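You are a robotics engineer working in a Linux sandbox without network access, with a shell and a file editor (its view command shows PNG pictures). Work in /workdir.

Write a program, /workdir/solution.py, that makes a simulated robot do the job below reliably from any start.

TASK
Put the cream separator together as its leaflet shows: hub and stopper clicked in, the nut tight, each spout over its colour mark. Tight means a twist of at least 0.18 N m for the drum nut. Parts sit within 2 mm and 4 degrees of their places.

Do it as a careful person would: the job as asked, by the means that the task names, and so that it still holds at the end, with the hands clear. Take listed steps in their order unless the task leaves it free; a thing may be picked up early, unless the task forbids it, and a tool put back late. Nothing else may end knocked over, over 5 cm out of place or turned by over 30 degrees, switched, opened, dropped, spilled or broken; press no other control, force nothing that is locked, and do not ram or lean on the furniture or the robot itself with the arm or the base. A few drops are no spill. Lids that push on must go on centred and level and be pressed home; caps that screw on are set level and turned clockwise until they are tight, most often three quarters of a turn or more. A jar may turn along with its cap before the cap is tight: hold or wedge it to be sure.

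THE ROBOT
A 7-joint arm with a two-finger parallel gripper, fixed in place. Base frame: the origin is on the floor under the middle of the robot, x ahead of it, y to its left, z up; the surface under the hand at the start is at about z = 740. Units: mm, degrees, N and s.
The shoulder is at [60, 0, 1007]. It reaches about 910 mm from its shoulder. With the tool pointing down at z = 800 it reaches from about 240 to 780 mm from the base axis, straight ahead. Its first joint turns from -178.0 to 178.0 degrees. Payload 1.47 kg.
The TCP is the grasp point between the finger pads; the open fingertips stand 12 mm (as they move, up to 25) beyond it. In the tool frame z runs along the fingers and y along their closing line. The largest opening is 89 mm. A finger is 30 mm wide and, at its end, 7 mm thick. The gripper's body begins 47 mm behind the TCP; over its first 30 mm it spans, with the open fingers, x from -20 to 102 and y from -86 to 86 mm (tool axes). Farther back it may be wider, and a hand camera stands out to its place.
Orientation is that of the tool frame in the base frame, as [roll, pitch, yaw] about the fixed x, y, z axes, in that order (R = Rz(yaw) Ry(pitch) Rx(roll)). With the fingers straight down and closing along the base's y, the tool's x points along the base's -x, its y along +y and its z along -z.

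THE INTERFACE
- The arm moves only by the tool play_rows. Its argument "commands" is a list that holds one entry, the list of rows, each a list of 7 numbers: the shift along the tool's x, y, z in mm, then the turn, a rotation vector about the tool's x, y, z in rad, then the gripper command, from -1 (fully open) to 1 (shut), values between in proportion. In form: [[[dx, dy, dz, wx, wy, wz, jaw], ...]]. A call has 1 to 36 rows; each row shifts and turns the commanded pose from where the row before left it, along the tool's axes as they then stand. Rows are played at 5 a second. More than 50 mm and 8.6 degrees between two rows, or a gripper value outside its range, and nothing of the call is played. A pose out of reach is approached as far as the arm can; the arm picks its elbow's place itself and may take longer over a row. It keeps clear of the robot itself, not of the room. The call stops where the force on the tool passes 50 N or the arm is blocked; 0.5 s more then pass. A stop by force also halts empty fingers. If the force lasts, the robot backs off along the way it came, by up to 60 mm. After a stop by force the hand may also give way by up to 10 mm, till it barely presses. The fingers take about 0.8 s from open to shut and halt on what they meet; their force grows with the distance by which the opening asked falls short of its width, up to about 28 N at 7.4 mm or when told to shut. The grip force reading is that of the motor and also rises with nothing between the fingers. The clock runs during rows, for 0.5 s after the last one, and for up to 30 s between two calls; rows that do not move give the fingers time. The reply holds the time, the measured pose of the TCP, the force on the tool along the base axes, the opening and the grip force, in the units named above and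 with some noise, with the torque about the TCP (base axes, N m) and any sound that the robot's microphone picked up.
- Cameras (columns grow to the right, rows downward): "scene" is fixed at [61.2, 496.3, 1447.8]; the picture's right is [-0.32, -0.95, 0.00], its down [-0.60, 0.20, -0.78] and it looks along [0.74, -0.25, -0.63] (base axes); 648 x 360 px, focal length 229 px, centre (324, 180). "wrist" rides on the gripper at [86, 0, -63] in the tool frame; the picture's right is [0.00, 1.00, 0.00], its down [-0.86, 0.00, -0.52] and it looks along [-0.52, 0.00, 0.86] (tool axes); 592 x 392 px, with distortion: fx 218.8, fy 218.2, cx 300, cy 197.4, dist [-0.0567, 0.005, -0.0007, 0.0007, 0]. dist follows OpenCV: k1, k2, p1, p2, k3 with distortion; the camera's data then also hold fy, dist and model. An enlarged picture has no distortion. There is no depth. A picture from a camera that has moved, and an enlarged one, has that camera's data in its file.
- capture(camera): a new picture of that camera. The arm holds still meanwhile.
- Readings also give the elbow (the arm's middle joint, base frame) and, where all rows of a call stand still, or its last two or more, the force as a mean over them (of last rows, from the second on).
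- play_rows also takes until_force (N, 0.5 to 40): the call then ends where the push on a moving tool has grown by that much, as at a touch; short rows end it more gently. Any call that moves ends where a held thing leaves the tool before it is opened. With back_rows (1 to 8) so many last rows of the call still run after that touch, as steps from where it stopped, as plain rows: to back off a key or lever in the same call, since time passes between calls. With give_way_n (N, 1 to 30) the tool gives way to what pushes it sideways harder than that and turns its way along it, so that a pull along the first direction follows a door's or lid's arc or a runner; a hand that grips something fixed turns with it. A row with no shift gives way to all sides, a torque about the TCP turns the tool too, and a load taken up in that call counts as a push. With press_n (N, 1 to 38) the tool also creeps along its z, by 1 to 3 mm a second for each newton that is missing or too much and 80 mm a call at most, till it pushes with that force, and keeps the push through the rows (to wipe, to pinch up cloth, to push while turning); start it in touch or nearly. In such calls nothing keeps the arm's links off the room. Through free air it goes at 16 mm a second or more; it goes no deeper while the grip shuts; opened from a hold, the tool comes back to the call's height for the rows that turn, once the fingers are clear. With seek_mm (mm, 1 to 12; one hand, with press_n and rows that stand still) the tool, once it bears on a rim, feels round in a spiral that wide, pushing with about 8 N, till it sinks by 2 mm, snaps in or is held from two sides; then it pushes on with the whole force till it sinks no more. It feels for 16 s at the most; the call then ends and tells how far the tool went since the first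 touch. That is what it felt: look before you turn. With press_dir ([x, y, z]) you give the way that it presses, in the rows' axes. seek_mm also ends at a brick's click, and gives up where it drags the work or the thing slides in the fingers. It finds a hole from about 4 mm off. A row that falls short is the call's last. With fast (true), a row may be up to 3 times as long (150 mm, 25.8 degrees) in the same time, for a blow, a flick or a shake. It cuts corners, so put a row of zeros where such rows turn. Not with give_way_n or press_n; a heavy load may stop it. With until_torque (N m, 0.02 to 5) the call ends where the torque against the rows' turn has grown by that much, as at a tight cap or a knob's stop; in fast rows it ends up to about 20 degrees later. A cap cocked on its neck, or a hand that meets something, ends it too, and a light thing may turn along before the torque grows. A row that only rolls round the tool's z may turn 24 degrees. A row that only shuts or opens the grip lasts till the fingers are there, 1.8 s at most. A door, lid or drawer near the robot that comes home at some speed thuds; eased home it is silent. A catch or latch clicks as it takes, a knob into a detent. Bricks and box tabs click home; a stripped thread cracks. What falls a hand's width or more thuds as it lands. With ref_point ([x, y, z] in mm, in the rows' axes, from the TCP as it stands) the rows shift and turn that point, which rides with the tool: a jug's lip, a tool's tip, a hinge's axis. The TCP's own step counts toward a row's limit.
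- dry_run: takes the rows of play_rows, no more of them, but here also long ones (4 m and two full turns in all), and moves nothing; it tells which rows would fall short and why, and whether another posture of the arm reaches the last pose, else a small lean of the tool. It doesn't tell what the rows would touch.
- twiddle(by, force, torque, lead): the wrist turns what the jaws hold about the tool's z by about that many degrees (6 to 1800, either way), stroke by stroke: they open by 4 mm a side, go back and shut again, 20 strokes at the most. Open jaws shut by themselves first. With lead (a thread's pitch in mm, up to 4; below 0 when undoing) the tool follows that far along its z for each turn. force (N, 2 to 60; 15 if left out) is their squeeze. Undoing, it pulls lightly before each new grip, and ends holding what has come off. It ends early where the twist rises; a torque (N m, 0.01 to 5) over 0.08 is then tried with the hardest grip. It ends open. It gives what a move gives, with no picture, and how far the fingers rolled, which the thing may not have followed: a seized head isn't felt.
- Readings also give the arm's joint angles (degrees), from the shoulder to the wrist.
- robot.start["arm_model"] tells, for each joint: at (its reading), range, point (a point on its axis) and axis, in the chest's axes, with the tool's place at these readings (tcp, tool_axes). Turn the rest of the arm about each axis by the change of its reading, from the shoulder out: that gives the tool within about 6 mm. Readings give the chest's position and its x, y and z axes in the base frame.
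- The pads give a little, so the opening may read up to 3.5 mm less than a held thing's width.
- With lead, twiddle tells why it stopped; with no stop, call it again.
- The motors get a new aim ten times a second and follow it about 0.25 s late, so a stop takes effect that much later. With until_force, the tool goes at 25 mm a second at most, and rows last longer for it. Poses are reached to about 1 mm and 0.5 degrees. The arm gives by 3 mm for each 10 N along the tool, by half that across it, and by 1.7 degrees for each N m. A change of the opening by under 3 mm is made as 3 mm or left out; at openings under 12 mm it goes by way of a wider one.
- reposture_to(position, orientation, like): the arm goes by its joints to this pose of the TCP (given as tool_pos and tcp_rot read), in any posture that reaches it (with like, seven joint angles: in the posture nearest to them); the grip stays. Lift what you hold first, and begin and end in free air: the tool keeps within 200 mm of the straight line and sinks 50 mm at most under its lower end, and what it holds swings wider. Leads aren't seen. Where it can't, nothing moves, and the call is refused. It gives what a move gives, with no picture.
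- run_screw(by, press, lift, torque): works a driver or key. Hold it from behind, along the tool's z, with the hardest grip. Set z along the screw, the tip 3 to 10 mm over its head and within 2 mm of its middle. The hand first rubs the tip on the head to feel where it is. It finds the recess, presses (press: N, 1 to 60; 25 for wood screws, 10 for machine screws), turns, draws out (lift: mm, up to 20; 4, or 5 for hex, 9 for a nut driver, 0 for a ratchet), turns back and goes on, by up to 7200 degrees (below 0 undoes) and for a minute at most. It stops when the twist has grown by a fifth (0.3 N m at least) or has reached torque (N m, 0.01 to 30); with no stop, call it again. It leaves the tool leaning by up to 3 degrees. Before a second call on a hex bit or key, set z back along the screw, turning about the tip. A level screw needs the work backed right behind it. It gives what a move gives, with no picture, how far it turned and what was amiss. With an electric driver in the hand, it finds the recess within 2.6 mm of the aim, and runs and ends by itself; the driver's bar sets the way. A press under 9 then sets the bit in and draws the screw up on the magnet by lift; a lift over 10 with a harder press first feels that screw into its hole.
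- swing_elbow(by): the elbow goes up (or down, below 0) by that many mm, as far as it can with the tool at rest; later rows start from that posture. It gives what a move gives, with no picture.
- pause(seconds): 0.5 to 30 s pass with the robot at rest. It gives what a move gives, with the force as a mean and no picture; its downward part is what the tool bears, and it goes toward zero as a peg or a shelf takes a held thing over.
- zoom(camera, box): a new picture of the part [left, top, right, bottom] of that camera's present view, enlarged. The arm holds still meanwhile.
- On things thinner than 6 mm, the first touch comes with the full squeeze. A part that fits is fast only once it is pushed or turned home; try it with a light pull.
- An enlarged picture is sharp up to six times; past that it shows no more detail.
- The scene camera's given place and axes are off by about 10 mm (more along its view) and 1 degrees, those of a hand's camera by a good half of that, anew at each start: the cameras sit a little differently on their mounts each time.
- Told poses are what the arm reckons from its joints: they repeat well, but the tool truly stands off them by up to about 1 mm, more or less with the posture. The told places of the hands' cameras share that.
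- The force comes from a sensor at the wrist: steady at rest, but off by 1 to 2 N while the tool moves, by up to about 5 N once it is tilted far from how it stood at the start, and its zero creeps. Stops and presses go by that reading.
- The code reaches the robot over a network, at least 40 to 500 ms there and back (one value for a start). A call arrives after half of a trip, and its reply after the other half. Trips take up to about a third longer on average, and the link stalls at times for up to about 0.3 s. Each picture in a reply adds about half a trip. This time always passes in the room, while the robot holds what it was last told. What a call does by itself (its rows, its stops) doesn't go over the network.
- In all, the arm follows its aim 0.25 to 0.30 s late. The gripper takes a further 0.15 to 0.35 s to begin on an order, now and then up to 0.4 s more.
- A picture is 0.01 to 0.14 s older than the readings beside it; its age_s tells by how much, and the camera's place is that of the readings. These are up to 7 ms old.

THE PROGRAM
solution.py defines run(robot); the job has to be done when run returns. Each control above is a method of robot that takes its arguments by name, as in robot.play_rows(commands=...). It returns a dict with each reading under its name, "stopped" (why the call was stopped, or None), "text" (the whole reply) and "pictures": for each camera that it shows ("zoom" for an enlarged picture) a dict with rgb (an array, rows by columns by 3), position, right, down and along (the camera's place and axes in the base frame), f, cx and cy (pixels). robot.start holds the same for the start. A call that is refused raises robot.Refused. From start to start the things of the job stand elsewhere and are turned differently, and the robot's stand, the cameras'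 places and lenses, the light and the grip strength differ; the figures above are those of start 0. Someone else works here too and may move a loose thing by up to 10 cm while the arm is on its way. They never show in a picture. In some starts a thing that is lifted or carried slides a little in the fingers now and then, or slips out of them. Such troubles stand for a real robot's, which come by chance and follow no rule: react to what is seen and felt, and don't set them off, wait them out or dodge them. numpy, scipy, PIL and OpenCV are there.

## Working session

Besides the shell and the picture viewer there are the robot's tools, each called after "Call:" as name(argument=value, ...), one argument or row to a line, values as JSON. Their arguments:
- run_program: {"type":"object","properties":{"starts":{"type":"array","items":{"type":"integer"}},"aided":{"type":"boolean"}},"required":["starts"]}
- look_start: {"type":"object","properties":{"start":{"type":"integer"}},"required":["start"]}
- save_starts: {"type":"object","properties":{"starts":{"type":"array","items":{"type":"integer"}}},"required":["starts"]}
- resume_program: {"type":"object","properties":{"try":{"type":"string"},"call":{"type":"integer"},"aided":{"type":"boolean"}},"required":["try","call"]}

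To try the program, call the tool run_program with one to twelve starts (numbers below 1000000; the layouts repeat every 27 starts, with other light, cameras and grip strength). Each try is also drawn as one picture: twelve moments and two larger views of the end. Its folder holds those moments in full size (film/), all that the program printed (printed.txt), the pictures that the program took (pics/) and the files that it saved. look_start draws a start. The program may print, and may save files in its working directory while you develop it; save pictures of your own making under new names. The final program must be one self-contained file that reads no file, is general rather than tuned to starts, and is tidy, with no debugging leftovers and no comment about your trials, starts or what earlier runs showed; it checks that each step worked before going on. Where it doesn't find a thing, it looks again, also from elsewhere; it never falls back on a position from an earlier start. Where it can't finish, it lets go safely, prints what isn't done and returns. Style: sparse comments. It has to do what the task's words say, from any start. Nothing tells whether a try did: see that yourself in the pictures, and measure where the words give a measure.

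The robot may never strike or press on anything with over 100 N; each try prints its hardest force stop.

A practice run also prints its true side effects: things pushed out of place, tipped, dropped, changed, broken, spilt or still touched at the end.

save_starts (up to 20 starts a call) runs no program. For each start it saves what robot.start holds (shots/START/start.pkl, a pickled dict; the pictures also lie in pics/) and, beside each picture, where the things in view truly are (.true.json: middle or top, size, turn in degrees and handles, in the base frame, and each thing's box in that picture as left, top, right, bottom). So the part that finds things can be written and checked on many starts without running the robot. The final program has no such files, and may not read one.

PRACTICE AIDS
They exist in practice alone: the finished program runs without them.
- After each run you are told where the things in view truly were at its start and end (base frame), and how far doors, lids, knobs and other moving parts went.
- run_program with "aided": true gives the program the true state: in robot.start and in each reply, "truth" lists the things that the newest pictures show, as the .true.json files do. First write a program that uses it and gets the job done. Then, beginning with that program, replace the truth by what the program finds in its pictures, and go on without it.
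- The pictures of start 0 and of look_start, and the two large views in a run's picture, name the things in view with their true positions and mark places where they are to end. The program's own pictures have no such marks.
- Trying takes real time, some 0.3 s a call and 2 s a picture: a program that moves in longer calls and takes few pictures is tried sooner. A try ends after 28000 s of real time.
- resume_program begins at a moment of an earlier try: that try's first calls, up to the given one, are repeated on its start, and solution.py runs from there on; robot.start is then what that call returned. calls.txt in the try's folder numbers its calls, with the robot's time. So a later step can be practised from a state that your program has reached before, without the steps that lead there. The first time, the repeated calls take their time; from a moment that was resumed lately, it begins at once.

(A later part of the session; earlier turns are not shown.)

```bash
cd /workdir; cat src/i_job.py
```

```text
# ---------------------------------------------------------------- the job

STEPS = [(HUB, 84), (GASKET, 92), *((DISC, 94 + 5 * i) for i in range(5)), (NECKED, 119), (HOOD, 96), (NUT, 150),
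         (SKIM, 90), (CREAM, 126), (CHAMBER, 162), (FLOAT, 171), (BOWL, 188), (STOPPER, 198.5)]
# How far above its seat a part may be let go, and the push with which it is set down.
RELEASE = {HUB: (11, 7), GASKET: (2.5, 3), DISC: (None, 3), NECKED: (None, 3), HOOD: (2.5, 6), NUT: (11.5, 4),
           FLOAT: (5, 3), STOPPER: (8, 5)}
PRESSED = HUB, NUT, STOPPER
STEM_LEDGE, TWIST = 132, .27


def stance(shape, tool):
    """How a part stands to its seat when let go: the gasket tilts, to keep the fingers off the hub's stem."""
    if shape is not GASKET:
        return Pose()
    out = unit(tool.p * [1, 1, 0])
    return Pose().turned(turn(np.cross(UP, out), 28), out * shape.radius).shifted(-.5 * out)


class Job(Worker):
    def __init__(self, robot):
        super().__init__(robot)
        self.steps, self.marks, self.shunned = list(STEPS), {}, []
        self.last_seen, self.placed = {}, False

    # ------------------------------------------------------------ planning

    def mark(self, shape):
        """The bearing of a spout's mark on the housing."""
        scene = self.scene
        base, found = self.marks.get(shape, (None, None))
        if base is not None and norm(base.p - scene.base.p) < 4:
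            return found
        toward = self.azimuth(scene.base.p) + (135 if shape is SKIM else 225)
        for side in (0, 60, -60, 120, -120, 180, 30, -30):
            for _ in range(2):
                view = self.look(around(scene.base.p, 90, 100), slant(toward + side + 180, 38), 250.)
                if not self.place_tower([view]):
                    self.find_tower()
                    continue
                found = find_mark(shape.colour, scene.base, [view], scene.others()[:len(scene.loose)] + scene.tower[1:])
                if found is None:
                    break
                self.marks[shape] = scene.base, found
                if abs(wrap(found - bearing(view.pose.p - scene.base.p))) < 35:
                    return found
                toward = found - side
            if shape in self.marks and self.marks[shape][0] is scene.base:
                return self.marks[shape][1]
        raise Stuck(f'the mark for the {shape.name} was not found')

    def seat(self, shape, height):
        """Where a part belongs: in the ring beneath it, and as near the housing's axis as that allows."""
        ring = self.scene.ring[1].p
        p = self.scene.base.p + at_height(ring * (.6 if shape.radius > 50 else 1), height)
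        return Pose(p, turn(UP, self.marks[shape][1]) if shape.has_chute else np.eye(3))

    def seats(self, shape, height):
        if shape.has_chute:
            self.mark(shape)
        return [self.seat(shape, height) * Pose(R=turn(UP, yaw)) for yaw in range(0, 360, 360 if shape.has_chute else 20)]

    def best_seat(self, shape, grip, tool, seats, room, costs=0.):
        """The tool's pose for setting down a part held that way, and its cost."""
        poses = [seat * stance(shape, tool) * tool for seat in seats]
        q, effort = self.effort(poses, [pose.shifted(UP * 90) for pose in poses])
        if shape:
            slope = angle(poses[0](self.camera.mount.p) - seats[0].p, UP)
            effort += crowding(85 - slope, 0, 30)
        lift = UP * {DISC: 6, NECKED: 6, NUT: 8, FLOAT: 1, GASKET: 3}.get(shape, 0)

        def extra(i):
            links, back = self.kinematics.links(q[i]), -35 * poses[i].axis
            gap, floor = np.min([room.gaps(poses[i].shifted(d), grip.parting, links=links + d) for d in (lift, back)], 0)
            return crowding(gap, -2, 4) + crowding(floor, -9, -2)

        best, cost = cheapest(effort + costs, extra)
        return None if best is None else poses[best], cost

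    def plan(self, thing, seats=()):
        """The best way to take the thing, such that it can also be set on one of the seats."""
        ways, room, cloud, known = grasps(thing), Room(self.scene, thing), thing.cloud, {}
        sunk = room.clearance(cloud) * (room.clearance(cloud) < 2.5)
        tools = [thing.pose * way.tool for way in ways]
        q, costs = self.effort(tools, [t.shifted(UP * 50) for t in tools], [t.shifted(-55 * t.axis) for t in tools])
        for pose in self.shunned:
            costs += [4 * (norm(t.p - pose.p) < 15 and abs(t.R[:, 1] @ pose.R[:, 1]) > .95) for t in tools]

        def extra(i):
            grip, tool, links = ways[i].grip, tools[i], self.kinematics.links(q[i])
            tool = tool.shifted(tool.axis * (finger_tip(grip.width) - finger_tip(grip.opening)))
            gap, floor = room.gaps(tool, grip.opening, links=links)
            cost = crowding(gap, 0, 7) + (crowding(floor - sunk, -1.6, -.3) if grip.shallow else crowding(floor, .3, 2))
            if cost < np.inf:
                cost += crowding(Room.nearest(cloud, tool, hand_boxes(grip.opening)), 1, 3)
                cost += crowding(min(min(room.gaps(tool.shifted(-d * tool.axis), grip.opening)) for d in (25, 55)), 0, 7)
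            if seats and cost < np.inf:
                local = ways[i].tool
                key = i if thing.shape.has_chute else (grip, *np.round([*local.R[2], local.p[2], norm(local.p)], 2))
                if key not in known:
                    known[key] = self.best_seat(thing.shape, grip, local, seats, room)[1]
                cost += known[key]
            return cost

        best, cost = cheapest(costs + [way.cost for way in ways], extra)
        return (None if best is None else ways[best]), cost

    # ------------------------------------------------------------ taking

    def locate(self, shape):
        """The loose thing of that shape that is best taken next, searching for it if need be."""
        scene = self.scene
        wanted = [step[0] for step in self.steps]
        for attempt in range(5):
            missing = list((Counter(wanted) - Counter(thing.shape for thing in scene.loose)).elements())
            if shape not in missing or (attempt > 2 and missing.count(shape) < wanted.count(shape)):
                return max((thing for thing in scene.loose if thing.shape is shape),
                           key=lambda thing: thing.middle[2] - .02 * norm(thing.middle - scene.base.p))
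            spot = self.last_seen.get(shape)
            if attempt < 2 and spot is not None:
                self.search(missing, spot, (0, 180) if attempt else (-70, 70), (0, 90, 108, 180) if attempt else None)
            elif 2 <= attempt < 4:
                self.survey(wanted, (-70, 70) if attempt == 2 else (0, 180))
        raise Stuck(f'the {shape.name} was not found')

    def forget(self, thing):
        self.scene.loose.remove(thing)
        self.last_seen[thing.shape] = thing.middle

    def confirm(self, thing):
        """Looks at the thing from where the hand is; tells how far it was from where it was thought."""
        view, others = self.photo(np.vstack([thing.cloud, around(thing.middle, thing.shape.extent + 15)])), self.scene.others(thing)
        levels = () if thing.middle[2] > TABLE + 80 else (TABLE, MAT, MAT + 8)
        now = settle(thing, [view], others, levels, 16)
        moved = max(norm(now.middle - thing.middle), angle(now.pose.axis, thing.pose.axis) / 2)
        if now.score < .33 or moved > 12:
            self.forget(thing)
            raise Mishap(f'the {thing.shape.name} is not where it was')
        if now.pose.tilt > 1 and thing.views and moved < 6:
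            both = settle(now, [view] + thing.views[:2], others, levels, 6)
            if judge(now.shape, both.pose, [view], others, 1., (.3, .3, .3, .5)).score > .88 * now.score:
                now = both
        if now.shape.has_chute:
            aim_chute(now, [view] + thing.views[:2] * int(moved < 3), others)
        thing.pose, thing.views = now.pose, [view] + thing.views * int(moved < 6)
        return moved

    def pick(self, thing, seats=()):
        """Takes the thing and lifts it; False if there is no way to."""
        arm = self.arm
        for _ in range(4):
            way, _ = self.plan(thing, seats)
            if way is None:
                return False
            if abs(arm.opening - way.grip.opening) > 3:
                arm.grip(way.grip.opening)
            self.travel(thing.pose * way.tool * Pose(-55 * UP))
            if self.confirm(thing) < 2:
                break
        self.close_on(thing, way.grip, thing.pose * way.tool)
        self.forget(thing)
        held = arm.pose.inverse() * thing.pose
        self.held, self.grip = Thing(thing.shape, held.shifted(-Y_AXIS * (held * way.tool).p[1])), way.grip
        arm.ease_off(UP, 12, 30)
        self.check_hold()
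        return True

    def close_on(self, thing, grip, tool):
        arm, axis = self.arm, tool.axis
        growth = finger_tip(grip.width) - finger_tip(grip.opening)
        touched = arm.feel(tool.shifted(-7 * axis), force=4., step=4.)
        if not touched:
            arm.move(tool.shifted(-7 * axis))
            touched = arm.feel(tool.shifted(axis * (growth + 1.5) * grip.shallow), step=1.2)
        short = (tool.p - arm.pose.p) @ axis + growth
        if not touched or short < 2 + .3 * grip.reaches[-1]:
            if touched and not grip.shallow:
                arm.shift(-axis * growth)
            arm.grip(0)
            if abs(arm.opening - grip.width + .5) < (3.5 if grip.width > 6 else 2.6):
                return
            arm.grip(grip.opening)
        arm.shift(-55 * axis)
        self.shunned.append(tool)
        self.forget(thing)
        raise Mishap(f'the fingers did not get round the {thing.shape.name}')

    def in_the_way(self, thing):
        """Loose things near the thing, the nearest first, each with whether it lies on it."""
        rows, own = [], thing.cloud[::2]
        for other in self.scene.loose:
            if other is not thing and norm(other.middle - thing.middle) < other.shape.extent + thing.shape.extent + 30:
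                d = other.cloud[::2, None] - own
                over = (norm(d[..., :2]) < 2.5) & (d[..., 2] > 0)
                rows.append((norm(d).min(), other, over.sum() > 2 * np.sum((norm(d[..., :2]) < 2.5) & (d[..., 2] < 0)) + 1))
        return [(other, on) for gap, other, on in sorted(rows, key=lambda row: row[0]) if gap < 30]

    def set_aside(self, thing, seats=()):
        """Moves the thing to where there is room, turned so that it can be taken to the seats."""
        if not self.pick(thing):
            return False
        self.lay_down(seats)
        return True

    def lay_down(self, seats=()):
        scene, shape = self.scene, self.held.shape
        self.sight_held(self.photo((self.arm.pose * self.held.pose)(shape.cloud)))
        own, room = self.held.pose, Room(scene)
        back = unit(own.axis * own.axis[2] - UP + 1e-6 * X_AXIS)
        places, costs = [], []
        for rest, yaw in product(np.radians(shape.rests), range(0, 360, 30)):
            R = turn(UP, yaw) @ swing(own.axis * np.cos(rest) + back * np.sin(rest), UP) @ own.R
            for place, free in scene.free_places(shape, R):
                places.append(place)
                costs.append(norm(place.p - self.arm.pose.p) / 150 + 8 * (1 - free / 45) ** 2
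                             + ((norm((place.p - scene.shoulder)[:2]) - 520) / 90) ** 2
                             + (rest > 0) * (3 + (wrap(bearing(-place.axis) - self.azimuth(place.p)) / 90) ** 2))
        order = np.argsort(costs)[:1500]
        tool, places, costs = own.inverse(), [places[i] for i in order], np.array(costs)[order]
        for _ in range(12):
            goal = self.best_seat(None, self.grip, tool, places, room, costs)[0] if places else None
            if goal is None:
                break
            laid = Thing(shape, goal * self.held.pose)
            if not seats or self.plan(laid, seats)[1] < 25:
                self.travel(goal.shifted(UP * 20))
                self.arm.feel(goal.shifted(-UP * 3), force=2.5)
                self.check_hold()
                self.let_go()
                scene.loose.append(laid)
                return
            costs += [9 * (norm(place.p - laid.pose.p) < 70 and angle(place.axis, laid.pose.axis) < 20) for place in places]
        raise Stuck(f'there is no room to lay down the {shape.name}')

    def let_go(self):
        arm, shape = self.arm, self.held.shape
        self.last_seen[shape], self.held = (arm.pose * self.held.pose)(shape.middle), None
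        arm.grip(self.grip.parting)
        arm.ease_off(UP if shape is GASKET else -arm.pose.axis, 20, 35)

    # ------------------------------------------------------------ putting on

    def sight_held(self, view):
        """Brings the held part's place in the fingers up to date."""
        tool, (shape, pose) = view.tool, self.held
        pose, pads, others = tool * pose, tool((0, 0, finger_tip(self.grip.width) - 5)), self.scene.others()
        slack = (6, 3 if self.grip.radius else .4, 6, 8)
        best = polish(shape, pose, [view], others, slack, tool.R)
        if best.score < .58:
            slid = [pose.turned(turn(tool.R[:, 1], a), pads).shifted(d * tool.axis) for a in range(-30, 31, 10) for d in (0, 6)]
            slid = best_of([judge(shape, start, [view], others, 3., slack, tool.R) for start in slid])
            slid = polish(shape, slid.pose, [view], others, slack, tool.R, 10)
            best = slid if slid.score > 1.1 * best.score else best
        if best.score > .25:
            if shape.has_chute:
                aim_chute(best, [view], others, 6.)
            self.held.pose = tool.inverse() * best.pose

    def goal(self, height):
        """The tool's pose that sets the held part on its seat, turning it no more than needed."""
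        shape, pose = self.held
        seat, tilt = self.seat(shape, height), stance(shape, pose.inverse())
        now = self.arm.pose * pose * tilt.inverse()
        return Pose(seat.p, seat.R if shape.has_chute else swing(now.axis, UP) @ now.R) * tilt * pose.inverse()

    def sight(self, height):
        """Sees the held part and the tower in one picture."""
        shape, pose = self.held
        view = self.photo(np.vstack([(self.arm.pose * pose)(shape.cloud), around(self.scene.base.p + UP * max(height, 96), 62)]))
        self.sight_held(view)
        return self.place_tower([view], others=[(shape, self.arm.pose * self.held.pose)])

    def viewpoint(self, over):
        """A pose near the one over the tower from which the hand and its load do not hide the tower's rim."""
        shape, place = self.scene.ring
        rim = around(self.scene.base(place((0, 0, shape.height))), shape.girth[-2])
        back = unit(over.R @ self.camera.mount.R[:, 1] * [1, 1, 0])
        poses = [over.shifted(back * d) for d in range(0, 151, 25)]
        costs = [12 * (1 - self.in_sight(pose, rim)) ** 2 + norm(pose.p - over.p) / 40 for pose in poses]
        return poses[np.argmin(costs + .3 * np.minimum(self.kinematics.reach(poses)[1], 99))]

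    def carry_over(self, height):
        """Brings the held part over the tower; returns how far above its seat it then is."""
        scene, shape = self.scene, self.held.shape
        above = 26 if shape in (FLOAT, STOPPER) else max(scene.top - height + 12, 22)
        checked = False
        for _ in range(4):
            before = self.held.pose
            goal, _ = self.best_seat(shape, self.grip, before.inverse(), self.seats(shape, height), Room(scene))
            if goal is None:
                break
            self.travel(self.viewpoint(goal.shifted(UP * (above + 25))))
            if not self.sight(height) and not checked:
                self.find_tower()
                checked = True
            elif angle(before.axis, self.held.pose.axis) < 6:
                return above
        self.lay_down()
        raise Mishap(f'the {shape.name} lay badly in the fingers')

    def line_up(self, height, above):
        """Looks and corrects until the held part is straight over its seat."""
        arm = self.arm
        for looks in range(5):
            goal = self.goal(height).shifted(UP * above)
            off = max(norm(goal.p - arm.pose.p), angle(goal.R.T, arm.pose.R.T).max())
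            if looks and off < 2.5:
                break
            if arm.feel(goal, force=5., step=5.):
                arm.shift(UP * 10)
            self.check_hold()
            self.sight(height)

    def put_on(self, height):
        shape = self.held.shape
        above = self.carry_over(height)
        for spread in (1.1, 2, 3):
            self.line_up(height, above)
            if shape.radius > 50:
                self.line_up(height, 15)
            if self.lower(height, spread * (1.8 if shape in (HUB, STOPPER) else 1)):
                return self.let_go()
            self.arm.shift(UP * 10)
        self.arm.shift(UP * above)
        self.lay_down()
        raise Mishap(f'the {shape.name} did not go on')

    def lower(self, height, spread):
        """Lowers the held part till it is near enough its seat; where it catches, tries beside."""
        arm, shape, goal = self.arm, self.held.shape, self.goal(height)
        enough, push = RELEASE.get(shape, (2.5, 3.5))
        if enough is None:
            enough, goal = STEM_LEDGE - height - 5, goal.shifted(UP * 5)
        bearings = (90, 270, 0, 180) if spread < 2 else (90, 270, 30, 210, 150, 330)
        for beside in (np.zeros(3), *(spread * heading(bearing(goal.R[:, 1]) + np.array(bearings)))):
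            aim = goal.shifted(beside)
            arm.move(Pose(at_height(aim.p, arm.aim.p[2]), aim.R))
            arm.feel(aim.shifted(-UP * (1 + push / 2)), force=push)
            self.check_hold()
            if arm.pose.p[2] - goal.p[2] < enough:
                return True
            arm.shift(UP * (3 + push / 2))
        return False

    # ------------------------------------------------------------ making sure

    def inspect(self, shape, height):
        """The part as it now sits on the tower, and whether that is right."""
        scene, seat = self.scene, self.seat(shape, height)
        points = np.vstack([seat(shape.cloud), around(seat.p, 62)])
        toward = bearing(seat.R[:, 0]) + 180 if shape.has_chute else self.azimuth(seat.p)
        views = [self.photo(points)]
        for side in (30, -60, None):
            self.place_tower(views[-1:], others=[(shape, seat)])
            seat, others = self.seat(shape, height), scene.others()
            free = best_of([judge(shape, seat.shifted(UP * z), views, others, 3., (5, 5, 8, 10)) for z in (0, 4, 9, 18)])
            free = settle(free, views, others, (), 10)
            level = judge(shape, seat, views, others, 2.5, (3, 3, .05, .03))
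            thing = level if level.score > .92 * free.score else free
            aimed = not shape.has_chute or aim_chute(thing, views, others)
            right = aimed and self.sits(thing, seat)
            if right or side is None:
                return thing, right
            views = views[-1:] + [self.look(points, slant(toward + side, 22), 220.)]

    @staticmethod
    def sits(thing, seat):
        """Whether the part is on its seat, or, if it has yet to be pressed or screwed home, ready for that."""
        d, shape = thing.pose.p - seat.p, thing.shape
        off, high, tilt = (2.5, RELEASE[shape][0] + 1, 9) if shape in PRESSED else (1.6, 1.6, 2.5)
        off += 2 * (shape in ROAMING)
        turned = shape.has_chute and angle(thing.pose.R[:, 0], seat.R[:, 0]) > 2.5
        return thing.score > .25 and norm(d[:2]) < off and -3 < d[2] < high and thing.pose.tilt < tilt and not turned

    def over_axis(self, level, opening, wrist=None):
        """Brings the upright hand over the tower with its finger ends at that level."""
        arm, scene = self.arm, self.scene
        point = scene.base(at_height(scene.built[-1][1].p, level + finger_tip(opening)))
        poses = [Pose(point, tool_down(yaw)) for yaw in range(0, 360, 15)]
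        costs = 0. if wrist is None else ((np.degrees(self.kinematics.reach(poses)[0][:, 6]) - wrist) / 30) ** 2
        pose = self.choose(poses, costs, -20., 10., opening)
        arm.grip(opening)
        self.travel(pose.shifted(UP * 15))
        arm.move(pose)
        return pose

    def touch(self, pose, level):
        """Feels down from the pose for a top that should be at the level; tells how much higher it is."""
        arm = self.arm
        aim = Pose(at_height(pose.p, self.scene.base.p[2] + level + finger_tip(arm.opening)), pose.R)
        if not arm.feel(aim.shifted(UP * 5), step=3.):
            arm.feel(aim.shifted(-UP * 4), step=1.)
        return arm.pose.p[2] - aim.p[2]

    def press_home(self, level):
        """Presses a part's top till it clicks, giving way sideways so as not to drag the tower."""
        arm = self.arm
        pose = self.over_axis(level + 20, 0.)
        arm.rest(3)
        free = arm.force
        self.touch(pose, level)
        for _ in range(24):
            arm.rest(2)
            force = arm.force - free
            if force[2] > (12 if arm.clicks else 41):
                break
            step = np.r_[np.clip(.17 * force[:2], -1, 1), -1.6] @ arm.pose.R
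            arm.play([[*step, 0, 0, 0, arm.jaw]])
        arm.move(pose.shifted(UP * 10), step=4.)
        if arm.clicks:
            return True
        arm.move(pose)
        high = self.touch(pose, level)
        arm.move(pose)
        return abs(high) < 1.2

    def stacked(self, level):
        """Feels on both sides of the stem whether the discs stand as high as they should."""
        pose = self.over_axis(self.scene.top + 14, 23.)
        for _ in range(3):
            high = self.touch(pose, level)
            if high < 2:
                break
            self.arm.feel(self.arm.pose.shifted(-UP * 6), force=7.)
            self.arm.shift(UP * 12)
            pose = Pose(pose.p, pose.R @ turn(UP, -60 * np.sign(self.arm.joints[6])))
            self.arm.move(pose)
        self.arm.move(pose)
        return high

    def centre_gasket(self, gasket):
        """Pinches the gasket and the hub's flange beneath it into line, leaning to pass the stem."""
        arm, opening, point = self.arm, 2 * GASKET.radius + 12, self.seat(GASKET, 94).p
        along = bearing(gasket.pose.p - point)
        ways = list(product((0, -15, 15, -30, 30), (-90, 90), (36, 42)))
        poses = [Pose(point, tool_down(along + off + side, lean)) * Pose(UP * (5 - finger_tip(opening)))
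                 for off, side, lean in ways]
        pose = self.choose(poses, np.array([(off / 12) ** 2 for off, _, _ in ways]), 0., 4., opening)
        arm.grip(opening)
        self.travel(pose.shifted(UP * 35))
        if not arm.feel(pose, step=3.):
            arm.grip(2 * GASKET.radius + .5)
            arm.grip(opening)
        arm.ease_off(UP, 20, 45)

    def true_up(self):
        """Brings the part last put on onto the housing's axis; tells whether it is near enough."""
        shape, place = self.scene.built[-1]
        self.gauge()
        for _ in range(5):
            if norm(place.p[:2]) < .7:
                break
            self.pinch(GRIPS[shape][0], place.p)
            self.gauge()
        return norm(place.p[:2]) < 1.7

    def pinch(self, grip, place):
        """Shuts the fingers on a part where it ought to be, along the line on which it is off."""
        arm, point = self.arm, self.scene.base(UP * (place[2] + grip.height - 4 + finger_tip(grip.width)))
        ways = list(product((0, -15, 15), (0, 180), (-90, 90)))
        poses = [Pose(point + grip.radius * heading(bearing(place) + off + side), tool_down(bearing(place) + off + flip))
                 for off, side, flip in ways]
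        pose = self.choose(poses, np.array([(off / 10) ** 2 for off, _, _ in ways]), -2., 2., grip.opening)
        arm.grip(grip.opening)
        self.travel(pose.shifted(UP * 25))
        if not arm.feel(pose, step=3.):
            arm.trim(pose)
            arm.grip(0)
            arm.grip(grip.opening)
        arm.ease_off(UP, 16, 40)

    def tighten(self, nut, height):
        """Screws the nut down and tries its twist; tells whether it is tight on the hood."""
        arm = self.arm
        pose = self.over_axis(self.scene.top + 8, NUT.radius * 2 + 10, -70)
        arm.feel(Pose(at_height(pose.p, min(nut.pose.p[2], self.scene.base.p[2] + height + 11) + 3 + finger_tip(34)), pose.R))
        arm.grip(0)
        arm.play([[0, 0, 0, 0, 0, np.radians(10), arm.jaw]] * 12, press_n=5, until_torque=.3)
        tight = False
        for _ in range(5):
            arm.note(self.robot.twiddle(by=1800, force=15, torque=.3, lead=1.5))
            if 'torque' in (arm.stopped or ''):
                tight = self.holds_twist()
                if tight:
                    break
        arm.grip(NUT.radius * 2 + 10)
        arm.shift(UP * 30)
        pose = self.over_axis(self.scene.top + 8, 23.)
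        high = self.touch(pose, height + NUT.height)
        arm.move(pose)
        return tight and abs(high) < 2

    def holds_twist(self):
        arm = self.arm
        arm.rest(3)
        free = arm.twist
        arm.grip(0)
        for _ in range(15):
            arm.play([[0, 0, 0, 0, 0, np.radians(1), arm.jaw]])
            if arm.twist - free > TWIST:
                break
        tight = arm.twist - free > TWIST
        arm.grip(NUT.radius * 2 + 10)
        return tight

    def finish(self, thing, height):
        if thing.shape is NUT:
            return self.tighten(thing, height)
        if thing.shape in PRESSED and not self.press_home(height + thing.shape.height):
            return False
        return thing.shape not in ROAMING or self.true_up() or thing.shape is STOPPER

    def secure(self, shape, height):
        """Finishes the part that was put on and counts it to the tower; where it sits wrong, it is loose again."""
        scene, place = self.scene, Pose(UP * height)
        if shape in (DISC, NECKED) and abs(self.stacked(height + shape.height)) < 2:
            scene.built.append((shape, place))
            return True
        thing, right = self.inspect(shape, height)
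        for _ in range(4 * (shape is GASKET)):
            if not .9 < norm((thing.pose.p - self.seat(shape, height).p)[:2]) < 7:
                break
            self.centre_gasket(thing)
            thing, right = self.inspect(shape, height)
        if shape in ROAMING:
            place = Pose(at_height(thing.pose.p - scene.base.p, height), swing(thing.pose.axis, UP) @ thing.pose.R)
        if right and shape not in (DISC, NECKED):
            scene.built.append((shape, place))
            try:
                right = self.finish(thing, height)
            finally:
                scene.built.pop()
            if right:
                scene.built.append((shape, place))
                return True
        if thing.score > .3:
            scene.loose.append(thing)
        return False

    # ------------------------------------------------------------ the steps

    def attempt(self, shape, height):
        seats = self.seats(shape, height)
        if self.held and self.held.shape is not shape:
            self.lay_down()
        if not self.held and not self.placed:
            thing = self.locate(shape)
            near = self.in_the_way(thing)
            for other, on in near:
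                if on and self.set_aside(other):
                    return False
            if not self.pick(thing, seats):
                if not (self.set_aside(thing, seats) or any(self.set_aside(other) for other, _ in near)):
                    self.forget(thing)
                    raise Mishap(f'there is no way to take the {shape.name}')
                return False
        if not self.placed:
            self.arm.clicks = 0
            self.put_on(height)
            self.placed = True
        secured, self.placed = self.secure(shape, height), False
        if not secured:
            raise Mishap(f'the {shape.name} does not sit right')
        return True

    def mount(self, shape, height):
        for _ in range(10):
            try:
                if self.attempt(shape, height):
                    return
            except Mishap as mishap:
                print(f'Trying again: {mishap}.')
                if not self.held:
                    self.last_seen.setdefault(shape, self.arm.pose.p)
        raise Stuck(f'the {shape.name} could not be put on')

    def assemble(self):
        self.get_bearings()
        self.survey([shape for shape, _ in self.steps])
        while self.steps:
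            self.mount(*self.steps[0])
            self.steps.pop(0)

    def withdraw(self):
        """Lays down what is still in the hand, and takes the hand clear."""
        for _ in range(3):
            try:
                if self.held:
                    self.lay_down()
            except (Stuck, Mishap) as trouble:
                print(f'Laying down: {trouble}.')
        self.arm.shift(UP * 60)


def run(robot):
    job = Job(robot)
    try:
        job.assemble()
        print('The cream separator is put together.')
    except (Stuck, Mishap) as trouble:
        print(f'Stopped: {trouble}. Not put on: {", ".join(shape.name for shape, _ in job.steps)}.')
    job.withdraw()
```

```bash
cd /workdir; cat src/b_shapes.py src/c_vision.py
```

```text
# ---------------------------------------------------------------- shapes of the parts

class Shape:
    """A body of revolution, given by its section (radius, height), counter-clockwise, and bars fixed to it."""

    def __init__(self, name, colour, section, bars=(), bar_frame=Pose(), rests=(0,)):
        self.name, self.colour, self.rests = name, colour, rests
        self.bars, self.bar_frame = np.array(bars, float).reshape(-1, 2, 3), bar_frame
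        self.has_chute = bool(bars and section)
        self.a = np.array(section, float).reshape(-1, 2)
        self.b = np.roll(self.a, -1, 0)
        self.normal = unit((self.b - self.a)[:, ::-1] * [1, -1])
        self.radius, self.height = self.a.max(0) if section else np.abs(self.bars).max((0, 1))[::2]
        self.middle = np.array([0, 0, self.height / 2])
        self.extent = np.hypot(self.radius, self.height / 2)
        self.step = np.clip(self.radius / 9, 2, 5)
        rows = [*self._round_creases(), *self._bar_creases()]
        self.crease, self.tangent, *self.faces, self.bend = map(np.array, zip(*rows))
        self.skin, self.skin_normal = self._make_skin(self.step * 1.6)
        self.cloud = self._make_cloud()
        self.bounds = np.array([[self.cloud.min(0), self.cloud.max(0)]])
        self.girth = np.array([self.a[self.a[:, 1] >= z - 1, 0].max(initial=0) for z in range(int(self.height) + 1)])
        self.sketches = None

    def _round_creases(self):
        """Points on the creases: place, direction, the two faces' normals and the angle between them."""
        for (r, z), m, n in zip(self.a, np.roll(self.normal, 1, 0), self.normal):
            bend = np.degrees(np.arctan2(m[0] * n[1] - m[1] * n[0], m @ n))
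            if r > 0 and abs(bend) > 12:
                for out in heading(np.linspace(0, 360, int(max(16, 2 * np.pi * r / self.step)), endpoint=False)):
                    yield out * r + UP * z, np.cross(UP, out), out * m[0] + UP * m[1], out * n[0] + UP * n[1], bend

    def _bar_creases(self):
        axes = self.bar_frame.R.T
        for box, k, i, j in product(self.bars, range(3), (0, 1), (0, 1)):
            length = box[1, k] - box[0, k]
            count = int(length / (self.step + length / 60) + .4)
            for t in (np.arange(count) + .5) / max(count, 1):
                p = np.roll([box[0, k] + t * length, box[i, k - 2], box[j, k - 1]], k)
                yield self.bar_frame(p), axes[k], axes[k - 2] * (2 * i - 1), axes[k - 1] * (2 * j - 1), 90.

    def _make_skin(self, step):
        points, normals = [np.zeros((0, 3))], [np.zeros((0, 3))]
        for a, b, n in zip(self.a, self.b, self.normal):
            count = int(norm(b - a) / step + .7)
            for r, z in a + (b - a) * ((np.arange(count) + .5) / max(count, 1))[:, None]:
                if r > 0:
                    out = heading(np.linspace(0, 360, int(2 * np.pi * r / step) + 3)[1:])
                    points.append(out * r + UP * z)
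                    normals.append(out * n[0] + UP * n[1])
        return np.vstack(points), np.vstack(normals)

    def _make_cloud(self):
        points = np.vstack([self.crease[self.bend > 0], self.skin])
        return points[np.unique(np.round(points / (1.5 * self.step)), axis=0, return_index=True)[1]]

    def blocks(self, points, eye):
        """Whether the body lies between each point and the eye (both in its own frame)."""
        d = eye - points
        nr, nz = self.normal.T
        gap = np.sum(self.normal * self.a, 1) - nz * points[:, 2:]
        slope = nz * d[:, 2:]
        A = nr ** 2 * np.sum(d[:, :2] ** 2, 1)[:, None] - slope ** 2
        B = nr ** 2 * np.sum(d[:, :2] * points[:, :2], 1)[:, None] + gap * slope
        C = nr ** 2 * np.sum(points[:, :2] ** 2, 1)[:, None] - gap ** 2
        root = np.sqrt(np.maximum(B * B - A * C, 0))
        t = (np.stack([root, -root]) - B) / np.where(np.abs(A) < 1e-9, 1e-9, A)
        r = np.hypot(points[:, :1] + t * d[:, :1], points[:, 1:2] + t * d[:, 1:2]) - self.a[:, 0]
        z = points[:, 2:] + t * d[:, 2:] - self.a[:, 1]
        along = z * nr - r * nz
        on = (np.abs(r * nr + z * nz) < .01) & (along >= 0) & (along <= norm(self.b - self.a))
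        hit = (on & (t > 0) & (t < 1)).any((0, 2))
        return hit | boxes_block(self.bars, self.bar_frame.local(points), self.bar_frame.local(eye))

    def edges(self, eye):
        """Points, directions and weights of the edges that show from the eye."""
        front = [np.sum(f * (eye - self.crease), 1) > 0 for f in self.faces]
        outline = (front[0] != front[1]) & (self.bend > 0)
        keep = outline | (front[0] & front[1] & (np.abs(self.bend) > 30))
        inner = np.where(self.bend > 0, .5, .2) * np.minimum(np.abs(self.bend) / 90, 1) ** 2
        points, tangents = [self.crease[keep]], [self.tangent[keep]]
        lifts, weights = [unit(self.faces[0] + self.faces[1])[keep]], [np.where(outline, 1, inner)[keep]]
        for a, b, n in zip(self.a, self.b, self.normal):
            count = int(norm(b - a) / self.step + .3)
            cosine = n @ (a - [0, eye[2]]) / max(n[0] * np.hypot(eye[0], eye[1]), 1e-9)
            if count and n[0] > .05 and abs(cosine) < 1:
                rz = a + (b - a) * ((np.arange(count) + .5) / count)[:, None]
                for side in (-1, 1):
                    out = heading(bearing(eye) + side * np.degrees(np.arccos(cosine)))
                    points.append(out * rz[:, :1] + UP * rz[:, 1:])
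                    tangents.append(np.tile(UP * n[0] - out * n[1], (count, 1)))
                    lifts.append(np.tile(out * n[0] + UP * n[1], (count, 1)))
                    weights.append(np.ones(count))
        points, tangents, lifts, weights = map(np.concatenate, (points, tangents, lifts, weights))
        keep = ~self.blocks(points + .2 * lifts, eye)
        return points[keep], tangents[keep], weights[keep]

    def surface(self, eye):
        points = (self.skin + .2 * self.skin_normal)[np.sum(self.skin_normal * unit(eye - self.skin), 1) > .3]
        points = points[::len(points) // 120 + 1]
        return points[~self.blocks(points, eye)]

    def sketch(self, degrees):
        """A few edge points, their directions and surface points, as seen that far off the axis."""
        if self.sketches is None:
            rows = []
            for a in np.radians(np.arange(3, 180, 6)):
                eye = self.middle + 350 * np.array([np.sin(a), 0, np.cos(a)])
                (p, t, w), skin = self.edges(eye), self.surface(eye)
                w = np.cumsum(w * (norm(p[:, :2]) < self.radius + .1) * norm(np.cross(t, unit(eye - p))))
                pick = np.searchsorted(w, (np.arange(44) + .5) / 44 * w[-1])
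                spread = np.linspace(0, len(skin) - 1, 16).astype(int)
                rows.append(np.vstack([p[pick], p[pick] + .5 * t[pick], skin[spread]]) - self.middle)
            self.sketches = np.float32(rows)
        return self.sketches[np.minimum(degrees // 6, 29).astype(int)]

    def lowest(self, R):
        """Height of the lowest point over the body's origin, for an orientation."""
        return np.min(self.a[:, 1] * R[2, 2] - self.a[:, 0] * np.sqrt(max(1 - R[2, 2] ** 2, 0)))


SPIGOT = [(50.3, 6), (50.3, 0), (52.2, 0), (54.1, 2), (54.1, 6.3), (57.5, 6.3)]
SPOUT = [(36, 6)] + SPIGOT + [(57.5, 42), (54.7, 42), (54.7, 9), (38.5, 9), (38.5, 20.3), (36, 20.3)]
CHUTE = [[(0, 7.7, 0), (56, 9.9, 14.3)], [(0, -9.9, 0), (56, -7.7, 14.3)]], Pose((56, 0, 10.5), turn(Y_AXIS, 6))
CONE = [(23.5, 0), (25, 0), (25, 2.8), (13, 16.2), (12, 16.2)]

HOUSING = Shape('housing', 'red', [
    (0, 0), (76, 0), (76, 10), (57.15, 81), (57.15, 96), (54.5, 96), (54.5, 78.2), (10, 78.2), (10, 84.3),
    (3.9, 84.3), (3.9, 99.2), (3.05, 100.2), (0, 100.2)])
HUB = Shape('hub', 'grey', [
    (4.2, 16), (4.2, 1), (5, 0), (31, 0), (31, 8), (25.8, 8), (25.8, 9.8), (12, 9.8), (12, 23.7), (8.9, 23.7),
    (8.9, 60), (7.8, 60), (7.8, 80), (0, 80), (0, 16)], rests=(0, 108))
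GASKET = Shape('gasket', 'red', [(27, 0), (31, 0), (31, 4), (27, 4)])
DISC = Shape('cone disc', 'grey', CONE + [(12, 18), (9.6, 18), (9.6, 13.9), (12, 13.9)])
NECKED = Shape('long necked disc', 'blue', CONE + [(12, 24), (9.6, 24), (9.6, 13.9), (12, 13.9)])
HOOD = Shape('hood', 'grey', [
    (27.7, 0), (31.1, 0), (31.1, 30), (17.1, 45), (17.1, 54), (13.6, 54), (13.6, 44), (27.7, 29)])
NUT = Shape('nut', 'yellow', [(8.6, 0), (17, 0), (17, 12), (8.6, 12)])
SKIM = Shape('skim milk spout', 'grey', SPOUT, *CHUTE)
CREAM = Shape('cream spout', 'yellow', SPOUT, *CHUTE)
CHAMBER = Shape('float chamber', 'grey', [(0, 6)] + SPIGOT + [
    (57.5, 32), (54.7, 32), (54.7, 9), (28.5, 9), (28.5, 15), (26.2, 15), (26.2, 9), (0, 9)])
FLOAT = Shape('float', 'red', [(0, 0), (21, 0), (24, 3), (24, 13), (21, 16), (0, 16)])
BOWL = Shape('milk bowl', 'grey', [(0, 6)] + SPIGOT + [
    (80, 46.5), (80, 66), (77, 66), (77, 47.5), (55, 9), (10.8, 9), (10.8, 25), (5.8, 25), (5.8, 9), (0, 9)])
STOPPER = Shape('stopper', 'blue', [
    (0, 0), (4, 0), (5.3, 2), (5.3, 12), (8.2, 12), (8.2, 16), (5.2, 16), (5.2, 50), (8, 50), (11, 53), (11, 67),
    (8, 70), (0, 70)], rests=(0, 90))
# These sit with some play, so their places are measured.
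ROAMING = HOOD, SKIM, CREAM, CHAMBER, FLOAT, BOWL, STOPPER
PEG = Shape('peg', 'warm', [(0, 0), (12, 0), (12, 21), (7, 21), (7, 27), (0, 27)])
PEGS = [(x, -10.5, 0) for x in (-129, -43, 43, 129)] + [(x, -111, 0) for x in (-129, -43)]
SLAB = [(-164.5, -159.5, -10), (164.5, 159.5, 0)]
BOARDS = [Shape('drum board', 'green', (), [SLAB, [(26, -144, 0), (32, -78, 8)], [(54, -144, 0), (60, -78, 8)]]),
          Shape('spout board', 'green', (), [SLAB, [(121, -34, 0), (149, -6, 15)]])]


# ---------------------------------------------------------------- pictures and edge fitting

def finger_tip(opening):
    """How far the finger tips stand beyond the TCP."""
    return np.sqrt(55. ** 2 - (opening / 2 - 9) ** 2) - 30.04


def hand_boxes(opening):
    """The gripper in the tool frame: four boxes for the fingers' ends, then the rest."""
    y, z = opening / 2, finger_tip(opening)
    pairs = [[(-15, y, z - 39), (15, y + 7, z)], [(-8, y + 7, z - 39), (8, y + 13, z - 9)],
             [(-14, y - 1, z - 58), (14, y + 19, z - 39)], [(-7, y + 19, z - 70), (7, y + 31, z - 47)],
             [(-7, y + 31, z - 105), (7, y + 43, z - 58)], [(-14, min(y, 16), -50), (14, y + 5, z - 52)]]
    boxes = []
    for low, high in pairs:
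        boxes += [[low, high], [(low[0], -high[1], low[2]), (high[0], -low[1], high[2])]]
    boxes += [[(-22, -51, -90), (22, 51, -47)], [(-32, -51, -175), (32, 51, -90)],
              [(-52, -19, -115), (-22, 19, -73)], [(72, -17, -95), (112, 17, -55)],
              [(30, -8, -125), (80, 8, -85)], [(-44, -44, -290), (44, 44, -175)]]
    return np.array(boxes, float)


def ramp(x, low, high):
    return np.clip((x - low) / (high - low), 0, 1)


def sample(image, uv):
    count = np.size(uv) // 2
    flat = np.zeros((count // 256 + 1, 256, 2), np.float32)
    flat.reshape(-1, 2)[:count] = np.reshape(uv, (-1, 2))
    out = cv2.remap(image, flat, None, cv2.INTER_LINEAR, borderMode=cv2.BORDER_REPLICATE)
    return out.reshape(-1, *image.shape[2:])[:count].reshape(np.shape(uv)[:-1] + image.shape[2:])


class Camera:
    """The wrist camera's place on the tool: as told, and the correction found for it."""

    def __init__(self, start):
        self.picture = start['pictures']['wrist']
        self.told = reported_pose(start).inverse() * picture_pose(self.picture)
        self.fix = Pose()

    @property
    def mount(self):
        return self.told * self.fix

    def box(self, tool, points, most=6.):
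        """The part of the camera's picture that holds the points."""
        pic = self.picture
        h, w = pic['rgb'].shape[:2]
        p = (tool * self.mount).local(points)
        xy = np.clip(p[:, :2] / np.maximum(p[:, 2:], 1), -1.6, 1.6)
        r = np.sum(xy ** 2, 1, keepdims=True)
        uv = xy * (1 + pic['dist'][0] * r + pic['dist'][1] * r * r) * pic['f'] + [pic['cx'], pic['cy']]
        low, high = np.clip(uv.min(0), 0, [w, h]), np.clip(uv.max(0), 0, [w, h])
        half = np.array([w, h]) / 2 * max(1 / most, np.max((high - low) / [w, h]))
        centre = np.clip((low + high) / 2, half, [w, h] - half)
        return [int(round(x)) for x in (*(centre - half), *(centre + half))]


def reported_pose(reply):
    return Pose(reply['tool_pos'], Rotation.from_euler('xyz', reply['tcp_rot'], degrees=True).as_matrix())


def picture_pose(pic):
    axes = np.c_[pic['right'], pic['down'], pic['along']]
    return Pose(pic['position'], Rotation.from_matrix(axes).as_matrix())


class View:
    def __init__(self, pic, camera, opening):
        self.camera, self.rgb = camera, np.asarray(pic['rgb'], np.float32)
        self.told = picture_pose(pic)
        self.tool = self.told * camera.told.inverse()
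        self.f, self.centre = pic['f'], np.array([pic['cx'], pic['cy']]) - .5
        self.size = np.array(self.rgb.shape[1::-1])
        self.hand = hand_boxes(opening + 3.6)[:13] + np.array([-1.2, 1.2])[:, None]
        self.smooth = cv2.GaussianBlur(self.rgb, (0, 0), .9)
        self.spread = {}
        self.grain = max(1., 2.5 * float(np.median(norm(self.smooth[:, 2:] - self.smooth[:, :-2]))) / 2)

    @property
    def pose(self):
        return self.told * self.camera.fix

    @cached_property
    def clear(self):
        """Where the gripper does not hide the scene."""
        mask = np.ones(self.rgb.shape[:2], np.float32)
        for box in self.tool(corners(self.hand)):
            box = box[self.pose.local(box)[:, 2] > 5]
            if len(box) > 2:
                cv2.fillConvexPoly(mask, cv2.convexHull(np.int32(self.project(box))), 0)
        return cv2.copyMakeBorder(cv2.erode(mask, np.ones((5, 5)))[2:-2, 2:-2], 2, 2, 2, 2, cv2.BORDER_CONSTANT)

    @cached_property
    def colours(self):
        """How much each pixel is of each colour; "warm" is wood and yellow alike."""
        a, b = np.moveaxis(np.log((self.smooth[..., ::2] + 22) / (self.smooth[..., 1:2] + 22)), -1, 0)
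        red, blue = ramp(a + .2 * b, .26, .4), ramp(b - a, .1, .35)
        green = ramp(-a - .1 * b, -.02, .05) * (1 - blue)
        warm = ramp(a - .25 * b, .3, .4) * (1 - red)
        grey = (1 - red) * (1 - blue) * (1 - green) * (1 - warm)
        yellow = warm * (1 - .6 * ramp(a + .2 * b, .12, .2))
        names = 'red', 'blue', 'green', 'grey', 'yellow', 'warm'
        return dict(zip(names, np.float32([red, blue, green, grey, yellow, warm]) * self.clear))

    def directions(self, blur):
        """The picture's edges as vectors of twice their angle, spread over some pixels."""
        if blur not in self.spread:
            gy, gx = np.gradient(self.smooth, axis=(0, 1))
            xx, xy, yy = (np.sum(g, -1) for g in (gx * gx, gx * gy, gy * gy))
            field = np.dstack([yy - xx, -2 * xy]) / (xx + yy + (3 * self.grain) ** 2)[..., None]
            self.spread[blur] = np.dstack([cv2.GaussianBlur(field * self.clear[..., None], (0, 0), blur), self.clear])
        return self.spread[blur]

    def likeness(self, shape, axis, middles):
        """For many places at once: the edges and the colour that agree with the shape, and the share in view."""
        camera = self.pose
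        ray = camera.p - middles
        side = unit(np.cross(axis, ray))
        frames = np.stack([np.cross(side, axis), side, np.broadcast_to(axis, side.shape)], 1) @ camera.R
        q = shape.sketch(angle(ray, axis)) @ np.float32(frames) + np.float32(camera.local(middles))[:, None]
        uv = q[..., :2] / np.maximum(q[..., 2:], 1) * np.float32(self.f) + np.float32(self.centre)
        x, y = np.moveaxis(uv[:, 44:88] - uv[:, :44], -1, 0)
        found = sample(self.directions(max(1, round(2 * np.median(self.f / norm(ray))))), uv[:, :44])
        edges = (found[..., 0] * (x * x - y * y) + found[..., 1] * 2 * x * y) / (x * x + y * y + 1e-9)
        seen = found[..., 2].mean(1)
        return np.array([edges.mean(1), sample(self.colours[shape.colour], uv[:, 88:]).mean(1), seen]) * (seen > .4)

    def tint(self, shape, pose, others=()):
        """The colour's agreement at each visible spot of the shape's surface."""
        p = pose(shape.surface(pose.local(self.pose.p)))
        p = p[self.shows(p, others)]
        return sample(self.colours[shape.colour], self.project(p))

    def project(self, points):
        p = self.pose.local(points)
        return p[..., :2] / np.maximum(p[..., 2:], 1) * self.f + self.centre

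    def ray(self, uv):
        xy = (np.asarray(uv, float) - self.centre) / self.f
        return np.concatenate([xy, np.ones_like(xy[..., :1])], -1) @ self.pose.R.T

    def on_level(self, uv, z):
        d, eye = self.ray(uv), self.pose.p
        return eye + d * ((z - eye[2]) / np.minimum(d[..., 2:], -1e-3))

    def scale(self, point):
        return self.f / max(self.pose.local(point)[2], 20)

    def shows(self, points, others=()):
        uv, eye = self.project(points), self.pose.p
        seen = np.all((uv > 3) & (uv < self.size - 4), 1) & (self.pose.local(points)[:, 2] > 10)
        seen &= ~boxes_block(self.hand, self.tool.local(points), self.tool.local(eye))
        for shape, pose in others:
            offset, rays = pose(shape.middle) - eye, unit(points - eye)
            near = seen & (offset @ offset - (rays @ offset) ** 2 < shape.extent ** 2)
            if near.any():
                seen[near] = ~shape.blocks(pose.local(points[near]), pose.local(eye))
        return seen

    def outline(self, shape, pose, others=()):
        """The shape's visible edges: points, pixels, normals in the picture and weights."""
        p, t, w = shape.edges(pose.local(self.pose.p))
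        p, t = pose(p), t @ pose.R.T
        seen = self.shows(p, others)
        p, t, w = p[seen], t[seen], w[seen]
        uv = self.project(p)
        along = self.project(p + .1 * t) - uv
        length = np.minimum(norm(along) / (.1 * self.scale(pose(shape.middle))), 1)
        return p, uv, unit(along[:, ::-1] * [1, -1]), w * length

    def nearest_edge(self, uv, normal, reach):
        """For each pixel, the offset along its normal to the likeliest edge, and its clarity."""
        steps = np.arange(-int(reach) - 3, int(reach) + 4.)
        side = normal[:, None, ::-1] * [-1.5, 1.5]
        line = uv[:, None] + normal[:, None] * steps[:, None]
        left, middle, right = (sample(self.smooth, line + k * side) for k in (-1, 0, 1))
        mean = (left + middle + right) / 3
        across = norm(mean[:, 2:] - mean[:, :-2]) / 2
        along = norm(right - left)[:, 1:-1] / 3
        before, here, after = across[:, :-2], across[:, 1:-1], across[:, 2:]
        peak = (here >= before) & (here > after) & (here > 1.7 * along[:, 1:-1])
        offset = steps[2:-2] + .5 * (before - after) / np.minimum(before - 2 * here + after, -1e-6)
        clarity = peak * here ** 2 / (here ** 2 + (2 * self.grain) ** 2)
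        merit = clarity * here ** .3 * np.exp(-np.minimum((offset / reach) ** 2, 30))
        best = np.arange(len(uv)), merit.argmax(1)
        return np.where(peak[best], offset[best], 0), clarity[best]

    def misfit(self, shape, pose, reach, others=()):
        """Edge points, the directions in which they are measured, their errors (mm) and weights."""
        p, uv, normal, w = self.outline(shape, pose, others)
        if len(p) < 3:
            return np.zeros((0, 3)), np.zeros((0, 3)), np.zeros(0), np.zeros(0), np.zeros(0)
        camera = self.pose
        offset, clarity = self.nearest_edge(uv, normal, max(reach * self.scale(pose(shape.middle)), 1.8))
        q = camera.local(p)
        direction = np.c_[normal, -np.sum(normal * q[:, :2], 1) / q[:, 2]] @ camera.R.T
        return p, direction, offset * q[:, 2] / self.f, w, clarity


def robust(error, reach):
    return 1 / (1 + (error / (.5 * reach)) ** 2) ** 2


def fit(parts, pose, views, reach, slack, others=(), frame=np.eye(3)):
    """Draws a rigid group of (shape, place) onto the edges in the views; returns its pose and the share found.

    `slack` is how far it is expected to move: mm along the axes of `frame`, then degrees of tilt and of spin.
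    """
    first, pivot = pose, np.mean([place(shape.middle) for shape, place in parts], 0)
    stiff, own = np.zeros((6, 6)), np.outer(pose.axis, pose.axis)
    stiff[:3, :3] = frame @ np.diag(1 / np.square(slack[:3])) @ frame.T
    stiff[3:, 3:] = (np.eye(3) - own) / np.radians(slack[3]) ** 2 + own / np.radians(slack[4]) ** 2
    for now in (reach, reach, .6 * reach, .4 * reach, max(.25 * reach, .6), .6):
        centre, placed = pose(pivot), [(shape, pose * place) for shape, place in parts]
        rows = [v.misfit(*part, now, [*others, *placed[:i], *placed[i + 1:]])
                for v in views for i, part in enumerate(placed)]
        p, d, error, w, clarity = map(np.concatenate, zip(*rows))
        if len(p) < 12:
            return pose, 0.
        J = np.c_[d, np.cross(p - centre, d)]
        moved = np.r_[centre - first(pivot), rotvec(pose.R @ first.R.T)]
        x = np.zeros(6)
        for spread in (2, 1, .7):
            k = w * clarity * robust(error - J @ x, max(spread * now, .6)) / max(now, .8) ** 2
            x = np.linalg.solve(J.T @ (J * k[:, None]) + stiff, J.T @ (k * error) - stiff @ moved)
        pose = pose.turned(spin(x[3:]), centre).shifted(x[:3])
    near = max(.45, .7 / max(v.scale(centre) for v in views))
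    return pose, float(np.sum(w * clarity * np.exp(-((error - J @ x) / near) ** 2 / 2)) / (w.sum() + 3))
```

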